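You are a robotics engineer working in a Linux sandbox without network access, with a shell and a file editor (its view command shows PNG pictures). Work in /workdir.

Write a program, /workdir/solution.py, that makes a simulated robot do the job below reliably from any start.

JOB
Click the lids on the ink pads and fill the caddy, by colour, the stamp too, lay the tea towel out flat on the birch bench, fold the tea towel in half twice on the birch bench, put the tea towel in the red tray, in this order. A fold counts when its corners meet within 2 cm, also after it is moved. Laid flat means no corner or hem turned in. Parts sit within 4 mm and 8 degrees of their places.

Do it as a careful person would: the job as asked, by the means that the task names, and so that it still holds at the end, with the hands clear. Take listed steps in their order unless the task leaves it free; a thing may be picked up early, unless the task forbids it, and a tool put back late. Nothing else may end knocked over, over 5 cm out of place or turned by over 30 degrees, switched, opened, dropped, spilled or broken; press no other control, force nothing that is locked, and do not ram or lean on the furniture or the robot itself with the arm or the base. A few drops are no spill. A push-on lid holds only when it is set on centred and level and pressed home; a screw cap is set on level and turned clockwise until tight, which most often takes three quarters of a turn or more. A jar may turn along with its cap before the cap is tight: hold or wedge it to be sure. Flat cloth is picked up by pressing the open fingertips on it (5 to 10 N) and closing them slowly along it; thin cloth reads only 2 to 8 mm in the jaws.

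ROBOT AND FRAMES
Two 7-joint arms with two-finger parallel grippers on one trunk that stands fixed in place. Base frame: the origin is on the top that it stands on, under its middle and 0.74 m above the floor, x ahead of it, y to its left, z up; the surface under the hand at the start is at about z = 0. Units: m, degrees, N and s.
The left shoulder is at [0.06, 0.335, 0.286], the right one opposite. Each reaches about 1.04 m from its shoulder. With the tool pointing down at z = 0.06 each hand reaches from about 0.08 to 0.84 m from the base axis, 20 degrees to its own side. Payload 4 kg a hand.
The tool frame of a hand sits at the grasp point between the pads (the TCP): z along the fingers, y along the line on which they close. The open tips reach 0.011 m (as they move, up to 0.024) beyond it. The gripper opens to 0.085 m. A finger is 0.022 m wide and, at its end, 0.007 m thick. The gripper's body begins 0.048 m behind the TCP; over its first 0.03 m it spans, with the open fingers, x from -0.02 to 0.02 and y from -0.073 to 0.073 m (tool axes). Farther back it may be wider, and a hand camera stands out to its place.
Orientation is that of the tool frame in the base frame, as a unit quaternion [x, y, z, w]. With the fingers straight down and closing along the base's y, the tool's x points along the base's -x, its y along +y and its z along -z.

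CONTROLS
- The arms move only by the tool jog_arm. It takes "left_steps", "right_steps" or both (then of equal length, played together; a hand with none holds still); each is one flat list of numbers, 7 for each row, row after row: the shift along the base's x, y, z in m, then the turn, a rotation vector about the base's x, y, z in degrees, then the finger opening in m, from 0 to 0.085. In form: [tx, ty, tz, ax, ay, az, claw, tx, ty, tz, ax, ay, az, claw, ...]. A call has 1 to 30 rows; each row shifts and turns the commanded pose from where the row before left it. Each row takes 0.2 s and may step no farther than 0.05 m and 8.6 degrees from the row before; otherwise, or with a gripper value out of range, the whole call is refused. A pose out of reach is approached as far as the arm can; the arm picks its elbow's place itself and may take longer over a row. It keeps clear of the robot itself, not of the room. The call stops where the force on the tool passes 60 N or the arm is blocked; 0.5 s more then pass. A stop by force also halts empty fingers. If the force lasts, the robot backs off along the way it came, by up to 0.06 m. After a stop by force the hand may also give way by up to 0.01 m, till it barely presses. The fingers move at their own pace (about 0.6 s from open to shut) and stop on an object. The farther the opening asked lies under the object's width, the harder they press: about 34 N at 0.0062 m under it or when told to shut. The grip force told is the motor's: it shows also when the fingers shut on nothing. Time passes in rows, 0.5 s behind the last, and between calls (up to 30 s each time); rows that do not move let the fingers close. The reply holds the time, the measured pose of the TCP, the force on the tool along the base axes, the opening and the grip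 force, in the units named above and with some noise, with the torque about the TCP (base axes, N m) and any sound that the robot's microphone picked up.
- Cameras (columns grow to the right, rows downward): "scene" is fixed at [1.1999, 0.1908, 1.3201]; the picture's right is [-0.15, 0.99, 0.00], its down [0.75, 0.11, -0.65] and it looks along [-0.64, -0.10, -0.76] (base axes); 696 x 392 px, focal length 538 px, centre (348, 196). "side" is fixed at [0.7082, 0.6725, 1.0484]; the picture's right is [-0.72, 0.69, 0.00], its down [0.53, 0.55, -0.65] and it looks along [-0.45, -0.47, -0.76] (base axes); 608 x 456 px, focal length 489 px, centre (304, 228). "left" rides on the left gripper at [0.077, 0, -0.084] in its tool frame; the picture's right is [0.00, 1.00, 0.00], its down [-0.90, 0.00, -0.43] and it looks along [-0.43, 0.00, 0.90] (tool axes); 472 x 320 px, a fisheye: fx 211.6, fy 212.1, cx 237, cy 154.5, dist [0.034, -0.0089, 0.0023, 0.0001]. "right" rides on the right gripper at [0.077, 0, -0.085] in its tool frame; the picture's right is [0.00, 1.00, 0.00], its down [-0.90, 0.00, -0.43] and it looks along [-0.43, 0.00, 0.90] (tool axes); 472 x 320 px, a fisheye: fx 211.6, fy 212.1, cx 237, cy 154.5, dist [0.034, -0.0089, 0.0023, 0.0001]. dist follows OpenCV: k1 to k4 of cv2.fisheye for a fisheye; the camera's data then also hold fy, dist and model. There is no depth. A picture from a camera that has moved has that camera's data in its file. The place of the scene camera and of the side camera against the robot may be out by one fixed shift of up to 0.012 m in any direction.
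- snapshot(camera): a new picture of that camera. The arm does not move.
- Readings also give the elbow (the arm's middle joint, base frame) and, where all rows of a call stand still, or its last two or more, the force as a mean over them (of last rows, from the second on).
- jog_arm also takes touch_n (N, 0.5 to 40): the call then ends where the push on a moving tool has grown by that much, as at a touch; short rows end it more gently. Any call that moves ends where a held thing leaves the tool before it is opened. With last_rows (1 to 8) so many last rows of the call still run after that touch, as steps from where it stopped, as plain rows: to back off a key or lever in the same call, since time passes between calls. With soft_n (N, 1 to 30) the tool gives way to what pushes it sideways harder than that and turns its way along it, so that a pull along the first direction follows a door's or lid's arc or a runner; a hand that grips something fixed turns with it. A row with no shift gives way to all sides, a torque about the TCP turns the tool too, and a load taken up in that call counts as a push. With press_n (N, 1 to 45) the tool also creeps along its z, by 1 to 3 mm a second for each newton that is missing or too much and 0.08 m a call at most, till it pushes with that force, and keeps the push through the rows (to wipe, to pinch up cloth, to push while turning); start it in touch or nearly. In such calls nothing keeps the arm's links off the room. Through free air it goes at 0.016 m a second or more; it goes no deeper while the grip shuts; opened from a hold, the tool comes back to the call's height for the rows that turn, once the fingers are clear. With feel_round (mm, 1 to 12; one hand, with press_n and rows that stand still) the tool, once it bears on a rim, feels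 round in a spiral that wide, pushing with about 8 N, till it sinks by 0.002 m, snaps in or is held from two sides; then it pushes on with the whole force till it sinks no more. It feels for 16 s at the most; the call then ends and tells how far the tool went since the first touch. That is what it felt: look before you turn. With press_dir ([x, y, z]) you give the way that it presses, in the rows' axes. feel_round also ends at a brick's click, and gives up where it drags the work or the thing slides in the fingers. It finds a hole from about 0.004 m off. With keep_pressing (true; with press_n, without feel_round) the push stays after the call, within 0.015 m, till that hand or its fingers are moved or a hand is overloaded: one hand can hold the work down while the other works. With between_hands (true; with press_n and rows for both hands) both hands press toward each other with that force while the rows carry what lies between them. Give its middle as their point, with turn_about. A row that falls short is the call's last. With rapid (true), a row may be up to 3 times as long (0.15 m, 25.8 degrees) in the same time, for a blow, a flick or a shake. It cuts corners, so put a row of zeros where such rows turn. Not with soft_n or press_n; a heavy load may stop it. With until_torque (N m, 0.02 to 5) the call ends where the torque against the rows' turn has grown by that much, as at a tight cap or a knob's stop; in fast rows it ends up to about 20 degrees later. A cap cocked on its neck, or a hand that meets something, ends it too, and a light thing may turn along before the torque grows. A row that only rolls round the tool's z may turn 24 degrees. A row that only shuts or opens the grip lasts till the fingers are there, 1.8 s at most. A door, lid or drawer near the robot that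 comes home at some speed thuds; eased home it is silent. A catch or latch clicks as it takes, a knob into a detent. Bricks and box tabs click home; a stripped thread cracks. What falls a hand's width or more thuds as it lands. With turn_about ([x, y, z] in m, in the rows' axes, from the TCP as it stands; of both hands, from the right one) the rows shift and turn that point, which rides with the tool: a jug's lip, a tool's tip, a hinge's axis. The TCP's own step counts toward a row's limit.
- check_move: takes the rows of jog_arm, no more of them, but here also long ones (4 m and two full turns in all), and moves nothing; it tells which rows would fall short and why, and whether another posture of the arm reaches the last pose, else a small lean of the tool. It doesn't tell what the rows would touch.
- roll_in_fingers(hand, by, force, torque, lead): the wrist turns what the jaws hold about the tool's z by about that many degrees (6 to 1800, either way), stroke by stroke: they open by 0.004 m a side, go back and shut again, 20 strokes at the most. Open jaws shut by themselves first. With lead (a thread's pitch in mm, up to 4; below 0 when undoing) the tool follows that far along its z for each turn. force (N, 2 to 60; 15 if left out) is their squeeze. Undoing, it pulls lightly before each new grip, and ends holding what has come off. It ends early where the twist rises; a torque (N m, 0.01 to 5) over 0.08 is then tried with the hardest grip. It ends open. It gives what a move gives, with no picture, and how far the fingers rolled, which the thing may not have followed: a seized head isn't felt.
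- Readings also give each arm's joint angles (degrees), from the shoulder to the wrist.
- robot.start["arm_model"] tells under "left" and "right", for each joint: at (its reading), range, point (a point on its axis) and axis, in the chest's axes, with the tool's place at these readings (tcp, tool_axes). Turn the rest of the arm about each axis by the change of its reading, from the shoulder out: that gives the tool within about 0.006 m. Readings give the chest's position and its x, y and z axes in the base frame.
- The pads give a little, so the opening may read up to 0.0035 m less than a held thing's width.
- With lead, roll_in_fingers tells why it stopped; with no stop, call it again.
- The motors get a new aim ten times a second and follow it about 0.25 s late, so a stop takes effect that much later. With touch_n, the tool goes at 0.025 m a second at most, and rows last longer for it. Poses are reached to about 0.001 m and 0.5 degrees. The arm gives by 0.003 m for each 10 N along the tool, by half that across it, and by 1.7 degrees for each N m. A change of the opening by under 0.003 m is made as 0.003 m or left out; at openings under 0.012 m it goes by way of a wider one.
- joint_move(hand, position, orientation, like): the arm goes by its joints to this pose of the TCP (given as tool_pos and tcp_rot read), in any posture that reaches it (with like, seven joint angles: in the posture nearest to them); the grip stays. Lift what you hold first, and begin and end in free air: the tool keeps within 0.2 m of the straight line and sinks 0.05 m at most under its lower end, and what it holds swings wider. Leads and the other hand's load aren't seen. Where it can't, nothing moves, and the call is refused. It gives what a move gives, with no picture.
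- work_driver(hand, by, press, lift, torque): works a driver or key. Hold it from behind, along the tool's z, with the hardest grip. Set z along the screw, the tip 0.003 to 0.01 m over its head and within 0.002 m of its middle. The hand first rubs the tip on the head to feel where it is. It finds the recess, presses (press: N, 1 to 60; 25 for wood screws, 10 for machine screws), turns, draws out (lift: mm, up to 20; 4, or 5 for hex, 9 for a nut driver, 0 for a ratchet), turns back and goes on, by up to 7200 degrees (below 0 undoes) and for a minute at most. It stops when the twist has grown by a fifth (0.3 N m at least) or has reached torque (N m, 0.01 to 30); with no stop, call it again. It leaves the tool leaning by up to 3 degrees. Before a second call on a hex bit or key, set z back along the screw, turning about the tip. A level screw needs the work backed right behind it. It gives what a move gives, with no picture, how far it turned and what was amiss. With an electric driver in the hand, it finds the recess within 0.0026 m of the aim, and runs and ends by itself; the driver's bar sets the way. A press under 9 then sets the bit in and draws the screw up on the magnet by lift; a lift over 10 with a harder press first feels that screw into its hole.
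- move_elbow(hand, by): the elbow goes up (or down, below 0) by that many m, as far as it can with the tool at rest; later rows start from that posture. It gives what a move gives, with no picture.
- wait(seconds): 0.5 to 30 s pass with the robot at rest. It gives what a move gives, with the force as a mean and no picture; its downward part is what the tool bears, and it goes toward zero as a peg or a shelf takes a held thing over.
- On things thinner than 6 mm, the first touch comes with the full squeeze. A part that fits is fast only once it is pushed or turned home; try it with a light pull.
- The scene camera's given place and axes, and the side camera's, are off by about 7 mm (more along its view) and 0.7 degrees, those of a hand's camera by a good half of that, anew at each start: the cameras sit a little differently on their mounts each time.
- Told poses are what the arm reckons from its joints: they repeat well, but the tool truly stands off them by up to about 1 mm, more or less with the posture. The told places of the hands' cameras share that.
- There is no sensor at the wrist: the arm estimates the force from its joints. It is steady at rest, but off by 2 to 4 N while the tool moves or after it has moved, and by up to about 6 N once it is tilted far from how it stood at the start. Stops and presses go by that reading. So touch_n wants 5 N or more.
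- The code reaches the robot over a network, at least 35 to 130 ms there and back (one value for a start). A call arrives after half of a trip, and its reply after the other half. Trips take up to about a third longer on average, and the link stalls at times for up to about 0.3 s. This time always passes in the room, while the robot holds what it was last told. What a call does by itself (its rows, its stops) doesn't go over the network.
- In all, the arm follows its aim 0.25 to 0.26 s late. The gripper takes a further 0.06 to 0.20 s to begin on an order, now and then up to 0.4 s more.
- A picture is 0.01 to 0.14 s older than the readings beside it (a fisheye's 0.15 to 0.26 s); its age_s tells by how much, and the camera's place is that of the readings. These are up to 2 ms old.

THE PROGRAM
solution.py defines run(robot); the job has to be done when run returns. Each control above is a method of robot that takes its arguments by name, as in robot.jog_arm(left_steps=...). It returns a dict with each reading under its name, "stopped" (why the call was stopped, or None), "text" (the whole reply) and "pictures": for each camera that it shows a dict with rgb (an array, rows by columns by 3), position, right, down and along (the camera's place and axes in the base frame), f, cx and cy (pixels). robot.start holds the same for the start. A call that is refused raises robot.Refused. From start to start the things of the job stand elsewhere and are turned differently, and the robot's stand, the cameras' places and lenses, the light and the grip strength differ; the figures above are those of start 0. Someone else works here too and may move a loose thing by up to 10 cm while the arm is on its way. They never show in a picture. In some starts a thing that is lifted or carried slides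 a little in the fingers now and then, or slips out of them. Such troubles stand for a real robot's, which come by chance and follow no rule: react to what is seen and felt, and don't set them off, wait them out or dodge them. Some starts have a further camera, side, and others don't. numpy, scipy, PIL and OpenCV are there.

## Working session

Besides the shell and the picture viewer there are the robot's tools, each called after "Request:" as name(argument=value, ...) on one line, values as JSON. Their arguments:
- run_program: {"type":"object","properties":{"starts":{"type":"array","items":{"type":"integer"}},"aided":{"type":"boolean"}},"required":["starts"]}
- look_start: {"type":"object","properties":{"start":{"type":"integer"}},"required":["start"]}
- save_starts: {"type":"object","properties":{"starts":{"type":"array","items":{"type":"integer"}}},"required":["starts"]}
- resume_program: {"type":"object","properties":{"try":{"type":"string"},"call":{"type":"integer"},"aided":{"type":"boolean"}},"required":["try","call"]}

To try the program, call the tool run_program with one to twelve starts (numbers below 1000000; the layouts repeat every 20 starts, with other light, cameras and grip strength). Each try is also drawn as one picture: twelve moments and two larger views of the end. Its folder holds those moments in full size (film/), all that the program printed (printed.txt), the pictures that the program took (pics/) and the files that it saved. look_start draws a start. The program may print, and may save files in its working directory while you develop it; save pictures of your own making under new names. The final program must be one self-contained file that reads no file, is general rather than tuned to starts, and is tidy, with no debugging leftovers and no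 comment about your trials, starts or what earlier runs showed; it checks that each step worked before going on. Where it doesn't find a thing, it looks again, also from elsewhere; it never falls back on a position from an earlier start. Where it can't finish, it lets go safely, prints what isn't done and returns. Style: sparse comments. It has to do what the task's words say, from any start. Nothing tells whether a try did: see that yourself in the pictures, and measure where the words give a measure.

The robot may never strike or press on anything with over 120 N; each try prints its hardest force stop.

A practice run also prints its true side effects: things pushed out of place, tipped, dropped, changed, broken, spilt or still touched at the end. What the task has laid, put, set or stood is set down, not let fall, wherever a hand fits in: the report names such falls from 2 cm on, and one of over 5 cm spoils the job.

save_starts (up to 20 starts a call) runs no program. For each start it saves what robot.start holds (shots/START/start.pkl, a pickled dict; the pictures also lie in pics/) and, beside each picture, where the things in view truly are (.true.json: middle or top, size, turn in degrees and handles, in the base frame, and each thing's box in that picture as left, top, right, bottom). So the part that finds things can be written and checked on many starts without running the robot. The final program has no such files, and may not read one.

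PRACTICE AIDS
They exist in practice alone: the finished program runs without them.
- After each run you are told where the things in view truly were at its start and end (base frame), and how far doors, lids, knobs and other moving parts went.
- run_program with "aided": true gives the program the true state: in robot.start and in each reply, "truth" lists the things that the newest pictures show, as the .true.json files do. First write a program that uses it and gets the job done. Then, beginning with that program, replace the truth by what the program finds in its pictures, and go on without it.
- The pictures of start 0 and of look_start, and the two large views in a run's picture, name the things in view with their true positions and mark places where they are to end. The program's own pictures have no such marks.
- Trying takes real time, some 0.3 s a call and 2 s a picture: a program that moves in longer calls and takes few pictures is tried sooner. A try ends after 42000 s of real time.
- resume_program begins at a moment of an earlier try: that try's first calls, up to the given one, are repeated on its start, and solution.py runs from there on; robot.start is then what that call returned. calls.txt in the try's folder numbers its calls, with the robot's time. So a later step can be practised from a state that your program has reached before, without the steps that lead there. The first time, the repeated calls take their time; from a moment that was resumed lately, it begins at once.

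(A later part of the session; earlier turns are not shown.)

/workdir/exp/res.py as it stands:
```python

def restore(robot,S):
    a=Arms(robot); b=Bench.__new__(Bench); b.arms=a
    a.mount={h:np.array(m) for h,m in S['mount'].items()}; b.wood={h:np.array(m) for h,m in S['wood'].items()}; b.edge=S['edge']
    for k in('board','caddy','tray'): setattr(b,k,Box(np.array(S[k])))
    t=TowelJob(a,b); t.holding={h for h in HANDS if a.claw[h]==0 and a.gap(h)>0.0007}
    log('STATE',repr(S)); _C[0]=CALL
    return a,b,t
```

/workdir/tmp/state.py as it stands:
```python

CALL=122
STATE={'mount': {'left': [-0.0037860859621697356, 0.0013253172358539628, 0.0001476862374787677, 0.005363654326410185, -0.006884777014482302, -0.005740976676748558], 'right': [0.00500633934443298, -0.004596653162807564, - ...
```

View /workdir/tmp/a.png

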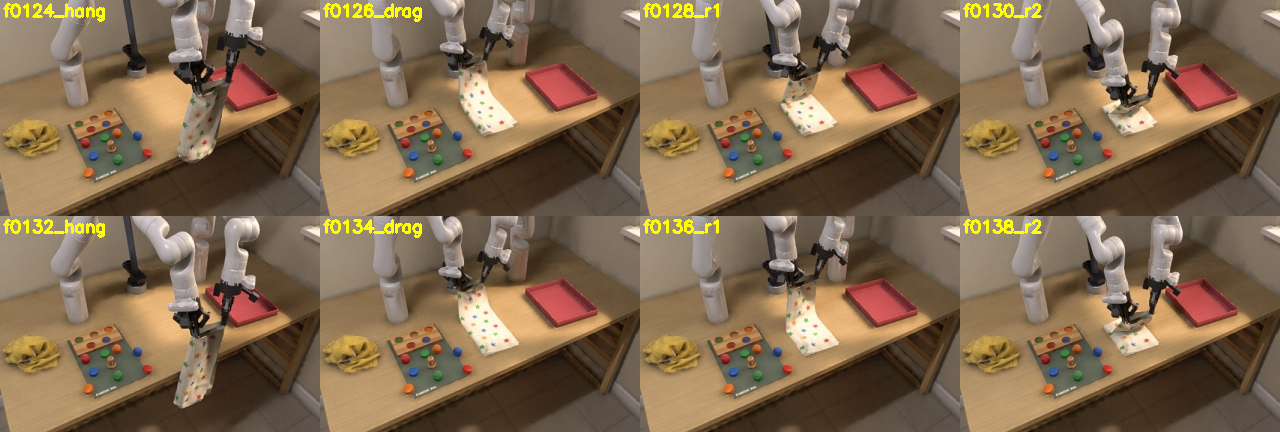

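```bash
cd /workdir && ls . src exp dev && wc -l src/*.py && cat bt.sh br.sh b.sh && cat src/a_core.py
```

```text
.:
__pycache__
b.sh
br.sh
bt.sh
dev
exp
pics
runs
shots
solution.py
src
start0
tmp

dev:
l.sh
last.sh
lib.py
masks.py
mont.py
surv.py
tab.py
tl.sh

exp:
c1.py
dbg.py
dbg_ink.py
dbg_towel.py
e1.py
e2.py
e3.py
e4.py
e5.py
e6.py
e7.py
e8.py
e9.py
f_towel_C.py
f_towel_P.py
f_towel_Q.py
f_towel_flip.py
lib3.py
lib4.py
r_b.py
r_f1.py
r_fold.py
r_ink.py
r_p2.py
r_t1.py
res.py
x.py

src:
a_core.py
b_sight.py
c_bench.py
d_ink.py
e_cloth.py
f_towel.py
  306 src/a_core.py
  255 src/b_sight.py
  103 src/c_bench.py
  312 src/d_ink.py
   95 src/e_cloth.py
  239 src/f_towel.py
 1310 total
#!/bin/bash
cd /workdir; ./b.sh src/[a-f]_*.py exp/dbg.py exp/dbg_ink.py exp/dbg_towel.py "$@"
#!/bin/bash
# br.sh RUN CALL script
cd /workdir; (echo; echo "CALL=$2"; grep -m1 ^STATE runs/$1/log.txt | sed 's/^STATE /STATE=/') > tmp/state.py; ./bt.sh exp/res.py tmp/state.py $3
#!/bin/bash
cd /workdir; cat "$@" > solution.py; python3 -m py_compile solution.py
"""Caps the ink pads, fills the caddy, then spreads, folds and trays the tea towel."""
import itertools

import cv2
import numpy as np
from scipy import ndimage, optimize
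from scipy.spatial.transform import Rotation as Rot

HANDS = ("left", "right")
SIDE = {"left": 1.0, "right": -1.0}
OTHER = {"left": "right", "right": "left"}
OPEN = 0.085
UP = np.array([0.0, 0.0, 1.0])
SHOULDER = {h: np.array([0.06, 0.335 * SIDE[h], 0.286]) for h in HANDS}
WRIST = 0.31                # from the wrist's centre to the TCP
ARM_SPAN = (0.262, 0.712)   # from the shoulder to the wrist's centre
UPPER_ARM, FOREARM = 0.42, 0.314
TIP = 0.0235                # from the TCP to the shut fingertips
LENS = np.array([0.077, 0.0, -0.085])


class Trouble(Exception):
    """A step did not work."""


# ---------------------------------------------------------------- geometry

def norm(v):
    return float(np.linalg.norm(v))


def unit(v):
    return np.asarray(v, float) / max(norm(v), 1e-9)


def at(xy, z):
    return np.array([xy[0], xy[1], z], float)


def heading(deg):
    return np.array([np.cos(np.radians(deg)), np.sin(np.radians(deg))])


def bearing(v):
    return float(np.degrees(np.arctan2(v[1], v[0])))


def wrap(deg, period=360.0):
    return (deg + period / 2) % period - period / 2


def down(yaw=0.0, lean=0.0):
    """Fingers down; a positive lean swings the tips toward the camera's side."""
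    return Rot.from_euler("ZY", [yaw, 180.0 + lean], degrees=True)


def turned(rotvec):
    return Rot.from_rotvec(rotvec, degrees=True)


def finger_reach(gap):
    return float(np.interp(gap, [0.02, 0.037, 0.055, 0.065, 0.085], [TIP, 0.0225, 0.0194, 0.0172, 0.0106]))


def arm_vector(hand, position, rotation):
    return position - rotation.apply(UP * WRIST) - SHOULDER[hand]


def yaw_and_tilt(rotation):
    back = -rotation.apply(UP)
    tilt = unit(np.cross(UP, back)) * np.degrees(np.arccos(np.clip(back[2], -1, 1)))
    return bearing(-(turned(-tilt) * rotation).apply([1, 0, 0])), tilt


def wrist_roll(hand, position, rotation):
    """How far the last joint is from the middle of its range."""
    return wrap(yaw_and_tilt(rotation)[0] - bearing(arm_vector(hand, position, rotation)) - SIDE[hand] * 167)


def overreach(hand, position, rotation):
    """1 if the wrist is too far from the shoulder, -1 if too near or almost straight, else 0."""
    arm = arm_vector(hand, position, rotation)
    span, out = norm(arm), unit(arm)
    if not ARM_SPAN[0] < span < ARM_SPAN[1]:
        return np.sign(span - 0.5)
    up, along = unit(UP - out * out[2]), (UPPER_ARM ** 2 - FOREARM ** 2 + span ** 2) / (2 * span)
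    forearm = unit(arm - out * along - up * np.sqrt(UPPER_ARM ** 2 - along ** 2))
    return -int(np.cross(forearm, rotation.apply(UP)) @ np.cross(up, out) < 0.2)


def reachable(hand, position, rotation):
    return not overreach(hand, position, rotation) and abs(wrist_roll(hand, position, rotation)) < 160


def eased(hand, position, rotation):
    """The pose, tilted about the fingertips as far as the arm needs to reach it."""
    tip = position + rotation.apply(UP * TIP)
    for _ in range(60):
        way = overreach(hand, position, rotation)
        if not way:
            break
        rotation = turned(way * unit(np.cross(rotation.apply(UP), arm_vector(hand, position, rotation)))) * rotation
        position = tip - rotation.apply(UP * TIP)
    return position, rotation


def tip_pose(xy, height, rotation):
    return at(xy, height) - rotation.apply(UP * TIP), rotation


def lens_pose(xy, height, rotation):
    return at(xy, height) - rotation.apply(LENS), rotation


class View:
    """A picture with its camera model."""

    def __init__(self, pic, mount=np.zeros(6)):
        self.rgb = np.asarray(pic["rgb"], np.float32)
        self.told = np.array([pic[k] for k in ("position", "right", "down", "along")], float)
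        self.f = np.array([pic["f"], pic.get("fy", pic["f"])], float)
        self.c = np.array([pic["cx"], pic["cy"]], float) - 0.5
        self.fisheye = pic.get("model") == "fisheye"
        self.dist = np.array(pic["dist"], float)[:4] if self.fisheye else np.zeros(4)
        self.clear = np.ones(self.rgb.shape[:2], bool)
        self.remount(mount)

    def remount(self, mount):
        self.pos = self.told[0] + mount[:3] @ self.told[1:]
        self.axes = Rot.from_rotvec(mount[3:]).as_matrix() @ self.told[1:]

    def _bend(self, t):
        k, s = self.dist, t * t
        return t * (1 + s * (k[0] + s * (k[1] + s * (k[2] + s * k[3]))))

    def project(self, points):
        q = (np.asarray(points, float) - self.pos) @ self.axes.T
        if not self.fisheye:
            return q[..., :2] / np.maximum(q[..., 2:], 1e-3) * self.f + self.c
        r = np.maximum(np.hypot(q[..., 0], q[..., 1]), 1e-9)
        scale = self._bend(np.arctan2(r, q[..., 2])) / r
        return q[..., :2] * scale[..., None] * self.f + self.c

    def rays(self, pixels):
        m = (np.asarray(pixels, float) - self.c) / self.f
        r = np.maximum(np.linalg.norm(m, axis=-1, keepdims=True), 1e-9)
        t = r if self.fisheye else np.arctan(r)
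        for _ in range(6 if self.fisheye else 0):
            t = t * r / self._bend(t)
        return np.concatenate([m / r * np.sin(t), np.cos(t)], -1) @ self.axes

    def on_plane(self, pixels, z):
        d = self.rays(pixels)
        return self.pos + d * (z - self.pos[2]) / np.minimum(d[..., 2:], -1e-3)

    def hide_robot(self, hand, readings):
        """Mask the rim of the lens, this hand's fingers, the trunk and the arms."""
        rays = self.rays(np.dstack(np.indices(self.clear.shape)[::-1]))
        hidden = (rays @ self.axes[2] < 0.48).astype(np.uint8)
        balls = [(UP * z, 0.06) for z in np.arange(0.0, 0.5, 0.05)]
        for h in HANDS:
            tcp, rot = np.array(readings[h + "_tool_pos"]), Rot.from_quat(readings[h + "_tcp_rot"])
            gap = readings[h + "_finger_gap"]
            y, z = gap / 2, finger_reach(gap)
            frames = [(0.011, y, y + 0.008, z), (0.012, y, y + 0.016, z - 0.034),
                      (0.016, y - 0.002, y + 0.031, z - 0.042), (0.021, 0.005, 0.075, -0.075), (0.021, 0.005, 0.075, -0.11)]
            blocks = [[(i * x, s * w, d) for x, *ys, d in pair for w in ys for i in (-1, 1)]
                      for pair in zip(frames, frames[1:]) for s in (-1, 1)]
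            blocks.append(list(itertools.product((-0.036, 0.036), (-0.04, 0.04), (-0.066, -0.11))))
            for block in blocks:
                corners = tcp + rot.apply(block)
                if h == hand or np.all((corners - self.pos) @ self.axes[2] > 0):
                    cv2.fillConvexPoly(hidden, cv2.convexHull(np.int32(self.project(corners) + 0.5)), 1)
            balls += [(at(SHOULDER[h], z), 0.08) for z in np.arange(0.0, 0.35, 0.05)]
            if h != hand:
                wrist, elbow = tcp - rot.apply(UP * WRIST), np.array(readings[h + "_elbow"])
                balls += [(tcp - rot.apply(UP * d), 0.03 + 0.2 * d) for d in np.linspace(0.09, WRIST, 7)]
                balls += [(tcp + rot.apply(LENS - UP * 0.015), 0.04)]
                balls += [(p, 0.085) for p in np.linspace(wrist, elbow, 8)]
        for centre, radius in balls:
            distance = max(norm(centre - self.pos), radius * 1.05)
            hidden[rays @ unit(centre - self.pos) > np.sqrt(1 - (radius / distance) ** 2)] = 1
        self.clear = cv2.dilate(hidden, np.ones((7, 7))) == 0


# ---------------------------------------------------------------- the robot

class Arms:
    """Absolute moves and pictures on top of the robot's relative rows."""

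    def __init__(self, robot):
        self.robot = robot
        self.now = dict(robot.start)
        self.aim = {h: (self.pos(h), self.rot(h)) for h in HANDS}
        self.snaps = 0
        self.mount = {h: np.zeros(6) for h in HANDS}
        self.claw = {h: 0.0 if self.now[h + "_grasp_force"] > 5 else min(OPEN, self.gap(h)) for h in HANDS}

    def pos(self, hand):
        return np.array(self.now[hand + "_tool_pos"], float)

    def rot(self, hand):
        return Rot.from_quat(self.now[hand + "_tcp_rot"])

    def gap(self, hand):
        return float(self.now[hand + "_finger_gap"])

    def force(self, hand):
        return np.array(self.now[hand + "_ft_force"], float)

    def call(self, name, **args):
        reply = getattr(self.robot, name)(**args)
        self.now.update(reply)
        self.snaps += sum("heard" in line and "snap" in line for line in reply["text"].splitlines())
        return reply

    def look(self, hand):
        view = View(self.call("snapshot", camera=hand)["pictures"][hand], self.mount[hand])
        view.hide_robot(hand, self.now)
        return view

    def wait(self, seconds):
        return self.call("wait", seconds=seconds)

    def rows(self, rows, **options):
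        count = len(next(iter(rows.values())))
        for i in range(0, count, 30):
            steps = {h + "_steps": [float(x) for x in np.ravel(r[i:i + 30])] for h, r in rows.items()}
            reply = self.call("jog_arm", **steps, **options)
            for h, r in rows.items():
                self._track(h, r[i:i + 30], bool(reply["stopped"]) or "press_n" in options)
            if reply["stopped"]:
                break
        return reply

    def _track(self, hand, rows, lost):
        """Follow the commanded pose, which the next rows start from."""
        p, r = self.aim[hand]
        for row in rows:
            p, r = p + row[:3], Rot.from_rotvec(row[3:6], degrees=True) * r
        miss, turn = self.pos(hand) - p, (self.rot(hand) * r.inv()).as_rotvec()
        resting = norm(rows[-1][:3]) < 0.006 and norm(rows[-1][3:6]) < 1.5
        trust = float(lost or norm(self.force(hand)) < 7 and (resting or norm(miss) > 0.005))
        self.aim[hand] = (p + trust * miss, Rot.from_rotvec(trust * turn) * r)

    def follow(self, paths, speed=0.22, spin=40.0, settle=0, **options):
        """paths: hand -> list of (position, rotation or None); the hands pass them together."""
        rows = {h: [] for h in paths}
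        last = {h: self.aim[h] for h in paths}
        for poses in zip(*paths.values()):
            legs = {}
            for h, (p, r) in zip(paths, poses):
                r = last[h][1] if r is None else r
                legs[h] = np.r_[p - last[h][0], (r * last[h][1].inv()).as_rotvec(degrees=True)]
                last[h] = (np.asarray(p, float), r)
            seconds = max(max(norm(d[:3]) / speed, norm(d[3:]) / spin) for d in legs.values())
            n = max(1, int(np.ceil(seconds / 0.2)))
            for h, d in legs.items():
                rows[h] += [np.r_[d / n, self.claw[h]]] * n
        return self.rows({h: r + [np.r_[np.zeros(6), self.claw[h]]] * settle for h, r in rows.items()}, **options)

    def go(self, paths, **options):
        """Like follow, but within the arms' reach and turning the way round that the wrists allow."""
        fine = {}
        for h, poses in paths.items():
            fine[h], (p0, r0) = [], self.aim[h]
            roll = -SIDE[h] * self.now[h + "_joint angles"][6]
            roll += wrap(wrist_roll(h, p0, r0) - roll)
            for p1, r1 in poses:
                p1, r1 = eased(h, np.asarray(p1, float), r0 if r1 is None else r1)
                (yaw0, tilt0), (yaw1, tilt1) = yaw_and_tilt(r0), yaw_and_tilt(r1)
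                swing = wrist_roll(h, p1, r1) - roll
                swing += wrap(yaw1 - yaw0 - swing)
                fine[h] += [eased(h, p0 + (p1 - p0) * s, turned(tilt0 + (tilt1 - tilt0) * s) * down(yaw0 + swing * s))
                            for s in (1 / 3, 2 / 3, 1.0)]
                p0, r0, roll = p1, r1, wrist_roll(h, p1, r1)
        reply = self.follow(fine, **options)
        for h in paths:
            self.raise_elbow(h)
        return reply

    def raise_elbow(self, hand):
        """Turns of the wrist swing the elbow aside, toward the other arm too; put it back on top."""
        arm = unit(arm_vector(hand, self.pos(hand), self.rot(hand)))
        inward, elbow = SIDE[hand] * unit(np.cross(arm, UP)), self.now[hand + "_elbow"] - SHOULDER[hand]
        aside, above = elbow @ inward, elbow @ unit(UP - arm * arm[2])
        if aside > 0.07 or aside < -0.2:
            try:
                self.call("move_elbow", hand=hand, by=float(np.clip(np.hypot(aside, above) - above, 0.02, 0.3)))
            except self.robot.Refused:
                pass

    def move(self, hand, position, rotation=None, **options):
        return self.follow({hand: [(np.asarray(position, float), rotation)]}, **options)

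    def shift(self, hand, delta, **options):
        return self.move(hand, self.aim[hand][0] + delta, **options)

    def grip(self, hands, opening, steps=1, hold=0, **options):
        rows = {}
        for h in [hands] if isinstance(hands, str) else hands:
            ramp = np.linspace(min(OPEN, max(self.gap(h), 0.0)), opening, steps + 1)[1:]
            rows[h] = [np.r_[np.zeros(6), g] for g in list(ramp) + [opening] * hold]
            self.claw[h] = opening
        return self.rows(rows, **options)
```

```bash
cd /workdir && cat src/e_cloth.py src/f_towel.py
```

```text
# ---------------------------------------------------------------- seeing the towel

TOWEL = np.array([0.43, 0.335])


def across(v):
    return np.array([-v[1], v[0]])


def cloth_in(plan, wood, bare):
    """Light tints the wood gradually, while the cloth begins with a sharp step to a cooler colour."""
    a, b = np.moveaxis(chroma(plan.rgb) - wood, -1, 0)
    warmth = cv2.medianBlur(np.float32(b + a / 2), 3)
    stars = opened((np.abs(a + 0.04) > 0.26) & bare, 2)
    plain = bare & ~grown(stars, 4)
    high, low = cv2.dilate(np.where(plain, warmth, -1), disc(5)), cv2.erode(np.where(plain, warmth, 1), disc(5))
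    step, share = plain & (high - low > 0.11), (warmth - low) / np.maximum(high - low, 0.01)
    cool = opened(step & (share < 0.45) & (low < -0.08) | plain & (warmth < -0.19), 1) | stars
    warm = step & (share > 0.65) & (warmth > -0.13) | ~grown(cool, 30)
    relief = np.uint8(np.where(bare, np.clip(100 + 300 * warmth, 0, 170), 255))
    labels = cv2.watershed(np.dstack([relief] * 3), np.int32(np.select([~bare, cool, warm], [3, 1, 2])))
    return (labels == 1) | (labels < 0) & (share < 0.5) & bare


class Cloth:
    """The towel as it shows against the bare bench; views: hand -> View."""

    def __init__(self, bench, views, z=0.003):
        masks, ranges = [], []
        for hand, view in views.items():
            plan = Plan(view, (bench.edge - 0.25, 0.0), (0.27, 0.4), z, 0.0015)
            bare = np.uint8(plan.clear & (plan.xy[..., 0] < bench.edge))
            for corners, top in bench.obstacles():
                hull = np.r_[corners, view.pos[:2] + (corners - view.pos[:2]) * (view.pos[2] - z) / (view.pos[2] - top)]
                cv2.fillConvexPoly(bare, cv2.convexHull(np.int32((hull - plan.origin)[:, ::-1] / plan.step)), 0)
            masks.append(cloth_in(plan, bench.wood[hand], bare > 0))
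            ranges.append(np.linalg.norm(plan.xy - view.pos[:2], axis=-1) + (bare == 0))
        hidden = (np.min(ranges, axis=0) >= 1) & (plan.xy[..., 0] < bench.edge)
        mask = opened(closed(np.choose(np.argmin(ranges, axis=0), masks), 2), 1)
        self.line = plan.largest(mask, 0.002)
        if self.line is None:
            raise Trouble("the tea towel is not in sight")
        cells = np.int32(np.round((self.line - plan.origin) / plan.step))
        self.mask = cv2.fillPoly(np.zeros(mask.shape, np.uint8), [cells[:, ::-1]], 1) > 0
        self.hem = self.line[~grown(hidden, 2)[tuple(cells.T)]]
        self.points, self.cell = plan.xy[self.mask], plan.step ** 2
        self.area = len(self.points) * self.cell
        self.box = Box(self.line)

    def near(self, xy, radius):
        return self.points[np.linalg.norm(self.points - xy, axis=1) < radius]

    def tip(self, outward):
        """The point farthest that way."""
        reach = self.line @ outward
        tip = self.line[reach > reach.max() - 0.003].mean(0)
        return tip + outward * (reach.max() - tip @ outward)

    def shows(self, xy):
        """Is this a true end of the cloth, rather than the end of the view?"""
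        return bool(np.any(np.linalg.norm(self.hem - xy, axis=1) < 0.004))

    def corner(self, quadrant):
        """Where the hems beside that corner would meet, and how much cloth is missing there."""
        axes = self.box.axes * np.array(quadrant)[:, None]
        outward = unit(axes.sum(0))
        own = (self.hem - self.tip(outward)) @ axes.T
        lines = []
        for k in (0, 1):
            side = own[(own[:, k] > -0.11) & (own[:, k] < -0.02) & (own[:, 1 - k] > np.maximum(own[:, k], -0.04))]
            if len(side) < 12:
                raise Trouble("a corner of the tea towel is hidden")
            dx, dy, x, y = cv2.fitLine(np.float32(side * 1000), cv2.DIST_HUBER, 1.5, 0.01, 0.01).ravel()
            lines.append((-dy, dx, (dx * y - dy * x) / 1000))
        lines = np.array(lines)
        meeting = np.linalg.lstsq(lines[:, :2], lines[:, 2], rcond=None)[0] @ axes
        missing = float(meeting @ outward)
        return self.tip(outward) + meeting * (missing > 0), missing

    def inside(self, edge, toward, depth):
        """The point so far in from the outline, on the line from edge to toward."""
        inward = unit(toward - edge)
        nearest = self.line[np.argmin(np.linalg.norm(self.line - edge, axis=1))]
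        return edge + inward * ((nearest - edge) @ inward + depth)

    def straddle(self, tip, depth, inward=None):
        """A pinch across a tip with both fingers on the bench: its spot, the way into the cloth, its opening."""
        near = self.near(tip, 0.06) - tip
        inward = unit(near.mean(0)) if inward is None else inward
        along, aside = near @ inward, near @ across(inward)
        band = aside[along < along.min() + depth + 0.011]
        spot = tip + inward * (along.min() + depth) + across(inward) * (band.min() + band.max()) / 2
        return spot, inward, float(np.clip(np.ptp(band) + 0.012, 0.045, OPEN))


# ---------------------------------------------------------------- handling the towel

class TowelJob:
    def __init__(self, arms, bench):
        if bench.edge is None or bench.tray is None:
            raise Trouble("the bench's edge or the red tray is not in sight")
        self.arms, self.bench = arms, bench
        self.holding = set()

    def spot(self, back, aside=0.0):
        """So far from the bench's front edge and from the middle of the bare lane."""
        low, high = self.bench.lane()
        spare = max((high - low - TOWEL[1]) / 2 - 0.03, 0.0)
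        return np.array([self.bench.edge - back, np.clip(0.0, (low + high) / 2 - spare, (low + high) / 2 + spare) + aside])

    # Looking

    def see(self, stations, z=0.003):
        self.arms.go({h: [pose] for h, pose in stations.items()}, settle=1)
        return Cloth(self.bench, {h: self.arms.look(h) for h in stations}, z)

    def overview(self, centre, height=0.38, z=0.003):
        for hand in HANDS:
            self.arms.claw[hand] = OPEN
        return self.see({h: lens_pose(centre + [0, SIDE[h] * 0.1], height, down(SIDE[h] * 90, 12)) for h in HANDS}, z)

    def aside(self, hand):
        return tip_pose(self.spot(0.15, SIDE[hand] * 0.3), 0.22, down(SIDE[hand] * 45))

    # Handling

    def carry(self, paths, **options):
        """Move, and notice if the cloth has left a hand."""
        reply = self.arms.go(paths, **options)
        lost = {h for h in self.holding if self.arms.gap(h) < 0.0007}
        self.holding -= lost
        if lost:
            raise Trouble("the tea towel is not in the fingers")
        goals = {h: p + (self.arms.rot(h) if r is None else r).apply(UP * TIP) for h, (*_, (p, r)) in paths.items()}
        if "touch_n" not in options and (reply["stopped"] or any(norm(self.tips(h) - goals[h]) > 0.025 for h in paths)):
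            raise Trouble("a hand did not get to its place")

    def sweep(self, stops, span, yaw, lean=0.0, turn=0.0, **options):
        """Both hands abreast, mirroring each other, through stops of place, height and pitch."""
        frame = turned(UP * turn)
        self.carry({h: [tip_pose(xy + heading(turn + 90) * SIDE[h] * span / 2, z, frame * turned([0, pitch, 0]) * down(SIDE[h] * yaw, lean))
                        for xy, z, pitch in stops] for h in HANDS}, **options)

    def pinch(self, grips, slack=0.0):
        """grips: hand -> spot, rotation, opening; two hands close in by slack as their pinches take up cloth."""
        arms = self.arms
        for hand, (_, _, opening) in grips.items():
            arms.claw[hand] = opening
        for height, speed in ((0.07, 0.22), (0.006, 0.08)):
            paths = {h: [tip_pose(spot, height + 0.011 * norm(r.apply(UP)[:2]), r)] for h, (spot, r, _) in grips.items()}
            self.carry(paths, speed=speed)
        middle, rows = np.mean([grip[0] for grip in grips.values()], axis=0), {}
        for hand, (spot, _, opening) in grips.items():
            step = at(unit(middle - spot), 0.0) * slack / 10
            rows[hand] = [np.r_[np.zeros(6), opening]] * 5 + [np.r_[step, np.zeros(4)]] * (5 if slack else 0) + [np.zeros(7)] * 2
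            arms.claw[hand] = 0.0
        arms.rows(rows, press_n=7)
        if any(arms.now[h + "_grasp_force"] < 15 for h in grips):
            arms.wait(0.5)
        self.holding |= set(grips)
        self.carry({h: [(arms.aim[h][0] + UP * 0.03, None)] for h in grips})

    def pinch_tip(self, hand, cloth, tip, depth):
        spot, inward, opening = cloth.straddle(tip, depth)
        rotation = down(bearing(-inward))
        if abs(wrist_roll(hand, at(spot, TIP), rotation)) > 155:
            rotation = down(bearing(inward))
        self.pinch({hand: (spot, rotation, opening)})

    def release(self, hands, opening=0.04, away=(0.0, 0.0)):
        self.arms.grip(hands, opening)
        self.holding -= set(hands)
        self.arms.follow({h: [(self.arms.aim[h][0] + at(away, z), None) for z in (0.02, 0.07)] for h in hands}, speed=0.12)

    def tips(self, hand):
        return self.arms.pos(hand) + self.arms.rot(hand).apply(UP * TIP)

    def span(self):
        return norm(self.tips("left") - self.tips("right"))

    def stretch(self, most):
        """Draw the hands apart till the cloth between them is taut."""
        step = unit(self.tips("left") - self.tips("right")) * (most - self.span()) / 2
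        self.carry({h: [(self.arms.aim[h][0] + SIDE[h] * step, None)] for h in HANDS}, touch_n=5, speed=0.025)
        return self.span()

    def put_down(self):
        hands = sorted(self.holding)
        if hands:
            self.arms.go({h: [tip_pose(self.spot(0.22, SIDE[h] * 0.09 * (len(hands) - 1)), 0.05, down(SIDE[h] * 20))
                              if h in hands else self.aside(h)] for h in HANDS}, speed=0.15)
            self.release(hands)

    # Spreading

    def take_heap(self):
        cloth = self.overview(self.spot(0.23, 0.02))

        def merit(tip):
            room = min(-Box(corners).depth(tip) for corners, top in self.bench.obstacles() if top > 0.01)
            room = min(room, self.bench.edge + 0.02 - tip[0], tip[0] - 0.08, 0.04)
            return 3 * room + 0.1 * norm(tip - cloth.points.mean(0)) - np.sqrt(len(cloth.near(tip, 0.07)) * cloth.cell)

        tip = max((cloth.tip(heading(angle)) for angle in range(0, 360, 20)), key=merit)
        hand = "left" if tip[1] < -0.03 else "right"
        self.arms.go({OTHER[hand]: [self.aside(OTHER[hand])]})
        self.pinch_tip(hand, cloth, tip, 0.022)
        return hand

    def take_lowest(self, holder):
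        """Let the towel hang, trail its lowest tip on the bench and pinch that with the other hand."""
        taker, side = OTHER[holder], SIDE[holder]
        path = [tip_pose(self.spot(back, side * y), z, down(side * 150)) for back, y, z in (
            (0.2, 0.0, 0.4), (0.05, -0.07, 0.54), (0.27, 0.03, 0.33), (0.415, 0.1, 0.16))]
        self.arms.claw[taker] = OPEN
        self.carry({holder: path[:2], taker: [self.aside(taker)] * 2})
        self.carry({holder: path[2:]}, speed=0.2)
        tip = self.spot(0.12, -side * 0.04)
        for height in (0.3, 0.26, 0.26):
            above = tip
            cloth = self.see({taker: lens_pose(above, height, down(-side * 25, 18))})
            tip = cloth.tip(heading(-side * 25))
            if cloth.shows(tip) and norm(tip - above) < 0.09:
                break
        self.pinch_tip(taker, cloth, tip, 0.019)

    def take_diagonal(self):
        """Hand over hand, till the hands hold opposite corners; tells the hand with the newer grip."""
        for turn in range(8):
            try:
                holder = next(iter(self.holding), None) or self.take_heap()
                taker = OTHER[holder]
                self.take_lowest(holder)
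                span = min(self.span(), 0.4)
                self.sweep([(self.spot(0.2), 0.22, 0)], span, 90, turn=SIDE[holder] * 35)
                self.sweep([(self.spot(0.15, 0.03), 0.3, 0)], span, 90)
                if self.stretch(0.525) > 0.495 - 0.005 * turn:
                    return taker
                self.carry({h: [tip_pose(self.spot(back, SIDE[h] * y), z, down(SIDE[h] * 120))]
                            for h, back, y, z in ((taker, 0.17, 0.04, 0.36), (holder, 0.25, 0.16, 0.2))})
                self.release([holder], 0.06, [0, SIDE[holder] * 0.04])
            except Trouble as trouble:
                print(f"Trying again: {trouble}.")
                if len(self.holding) > 1:
                    self.put_down()
        raise Trouble("two opposite corners of the tea towel were not found")

    def take_short_hem(self, kept):
        """Lay the two hanging corners out; the one nearer to the kept hand ends that hand's short hem."""
        free = OTHER[kept]
        self.sweep([(self.spot(back), z, 0) for back, z in ((0.35, 0.27), (0.15, 0.07), (0.07, 0.055))], self.span() - 0.012, 90)
        self.carry({free: [tip_pose(self.spot(0.07, SIDE[free] * 0.2), 0.05, down(SIDE[free] * 90))]})
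        self.release([free], 0.06)
        self.arms.claw[free] = OPEN
        cloth = self.see({free: lens_pose(self.spot(0.27, SIDE[kept] * 0.04), 0.27, down(SIDE[free] * 170, 15))})
        tip = cloth.tip(heading(180 - SIDE[kept] * 22))
        if abs(norm(tip - self.tips(kept)[:2]) - TOWEL[1] + 0.035) > 0.05:
            raise Trouble("the tea towel's next corner does not show")
        self.pinch_tip(free, cloth, tip, 0.016)

    def lay_out(self):
        """Held by a short hem: let it hang and draw it in over the bench's edge."""
        self.sweep([(self.spot(0.17), 0.22, 0), (self.spot(0.13), 0.44, 0)], 0.24, 135)
        span = self.stretch(TOWEL[1] + 0.005)
        if not -0.085 < span - TOWEL[1] < 0.0:
            raise Trouble("the hands do not hold a short hem")
        self.sweep([(self.spot(back), z, pitch) for back, z, pitch in (
            (-0.045, 0.43, -20), (-0.045, 0.31, -10), (0.255, 0.06, 0), (0.425, 0.016, 15))], span - 0.006, 135)
        self.release(HANDS)

    def spread(self):
        self.take_short_hem(self.take_diagonal())
        self.lay_out()
        return self.overview(self.spot(0.235))

    # Folding

    def fold_once(self, cloth):
        """Lift it by the middles of the short hems, so that the halves hang together, and lay it on its side."""
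        corners = np.array([cloth.corner(q)[0] for q in QUADRANTS])
        near, far = corners[2:].mean(0), corners[:2].mean(0)
        self.pinch({"left": (cloth.inside(near, far, 0.014), down(bearing(near - far)), 0.045),
                    "right": (cloth.inside(far, near, 0.014), down(bearing(far - near)), 0.045)})
        span, drop = self.span(), TOWEL[1] / 2
        self.carry({h: [(self.arms.aim[h][0] + UP * drop, None)] for h in HANDS}, speed=0.15)
        self.sweep([(self.spot(0.235, y), z, 0) for y, z in (
            (0.16, drop), (0.11, drop - 0.035), (0.04, drop - 0.055), (-0.04, 0.4 * drop), (-0.1, 0.012))], span, 90, turn=90, speed=0.13)
        self.release(HANDS, 0.025, [0, -0.035])
        return self.overview(self.spot(0.235))

    def take_far_corners(self, cloth, depth):
        """Pinch all layers at both far corners and draw the end between them taut."""
        grips = {}
        for hand in HANDS:
            outward = unit(np.array([1, SIDE[hand]]) @ cloth.box.axes)
            spot, _, opening = cloth.straddle(cloth.tip(outward), depth, -outward)
            grips[hand] = spot, down(bearing(-outward), -15), opening
        self.pinch(grips, slack=depth)
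        return self.stretch(TOWEL[1] / 2 - 0.027) - 0.003

    def fold_again(self, cloth):
        """Hang it by the far end, draw the lower half in over the edge and bring the held end back onto the other."""
        depth = 0.017
        span = self.take_far_corners(cloth, depth)
        self.sweep([(self.spot(0.1), 0.22, 0)], span, 225, -15)
        for _ in range(3):
            self.sweep([(self.spot(back), z, pitch) for back, z, pitch in (
                (0.14, 0.44, -10), (-0.045, 0.44, -25), (-0.045, 0.32, -20), (0.37, 0.17, 0), (0.26, 0.18, 0), (0.16, 0.11, -15))],
                span, 225, -15, speed=0.18, settle=1)
            lower = Cloth(self.bench, {h: self.arms.look(h) for h in HANDS}, 0.005)
            left, right = (lower.tip(heading(SIDE[h] * 40)) for h in HANDS)
            log('  lower', left, right, norm(left - right))
            if abs(norm(left - right) - TOWEL[1] / 2 + 0.003) < 0.01:
                break
        else:
            raise Trouble("the layers of the tea towel have shifted")
        turn = bearing(left - right) - 90
        goal = left - heading(turn + 45) * depth - heading(turn + 90) * span / 2
        self.sweep([(goal - heading(turn) * 0.012, 0.045, 0), (goal, 0.014, 0)], span, 225, -15, turn, speed=0.08)
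        self.release(HANDS)
        return self.overview(goal - [0.07, 0], 0.28, 0.006)

    def put_in_tray(self, cloth):
        depth, tray, length = 0.018, self.bench.tray, TOWEL[0] / 2
        span = self.take_far_corners(cloth, depth)
        wrist(self.arms, 'k4'); towel(self.arms, 'k4')
        start = (self.tips("left") + self.tips("right"))[:2] / 2
        self.sweep([(start - [0.05, 0], 0.14, 0), (start - [0.11, 0], length + 0.06, 0)], span, 225, -15, speed=0.15)
        self.sweep([(tray.centre + tray.axes[0] * x, z, 0) for x, z in (
            (-0.11, length + 0.06), (-0.115, length + 0.005), (-0.05, 0.8 * length), (0.05, 0.4 * length), (length / 2 - 0.7 * depth, 0.014))],
            span, 225, -15, bearing(tray.axes[0]), speed=0.15)
        self.release(HANDS, 0.03)
```

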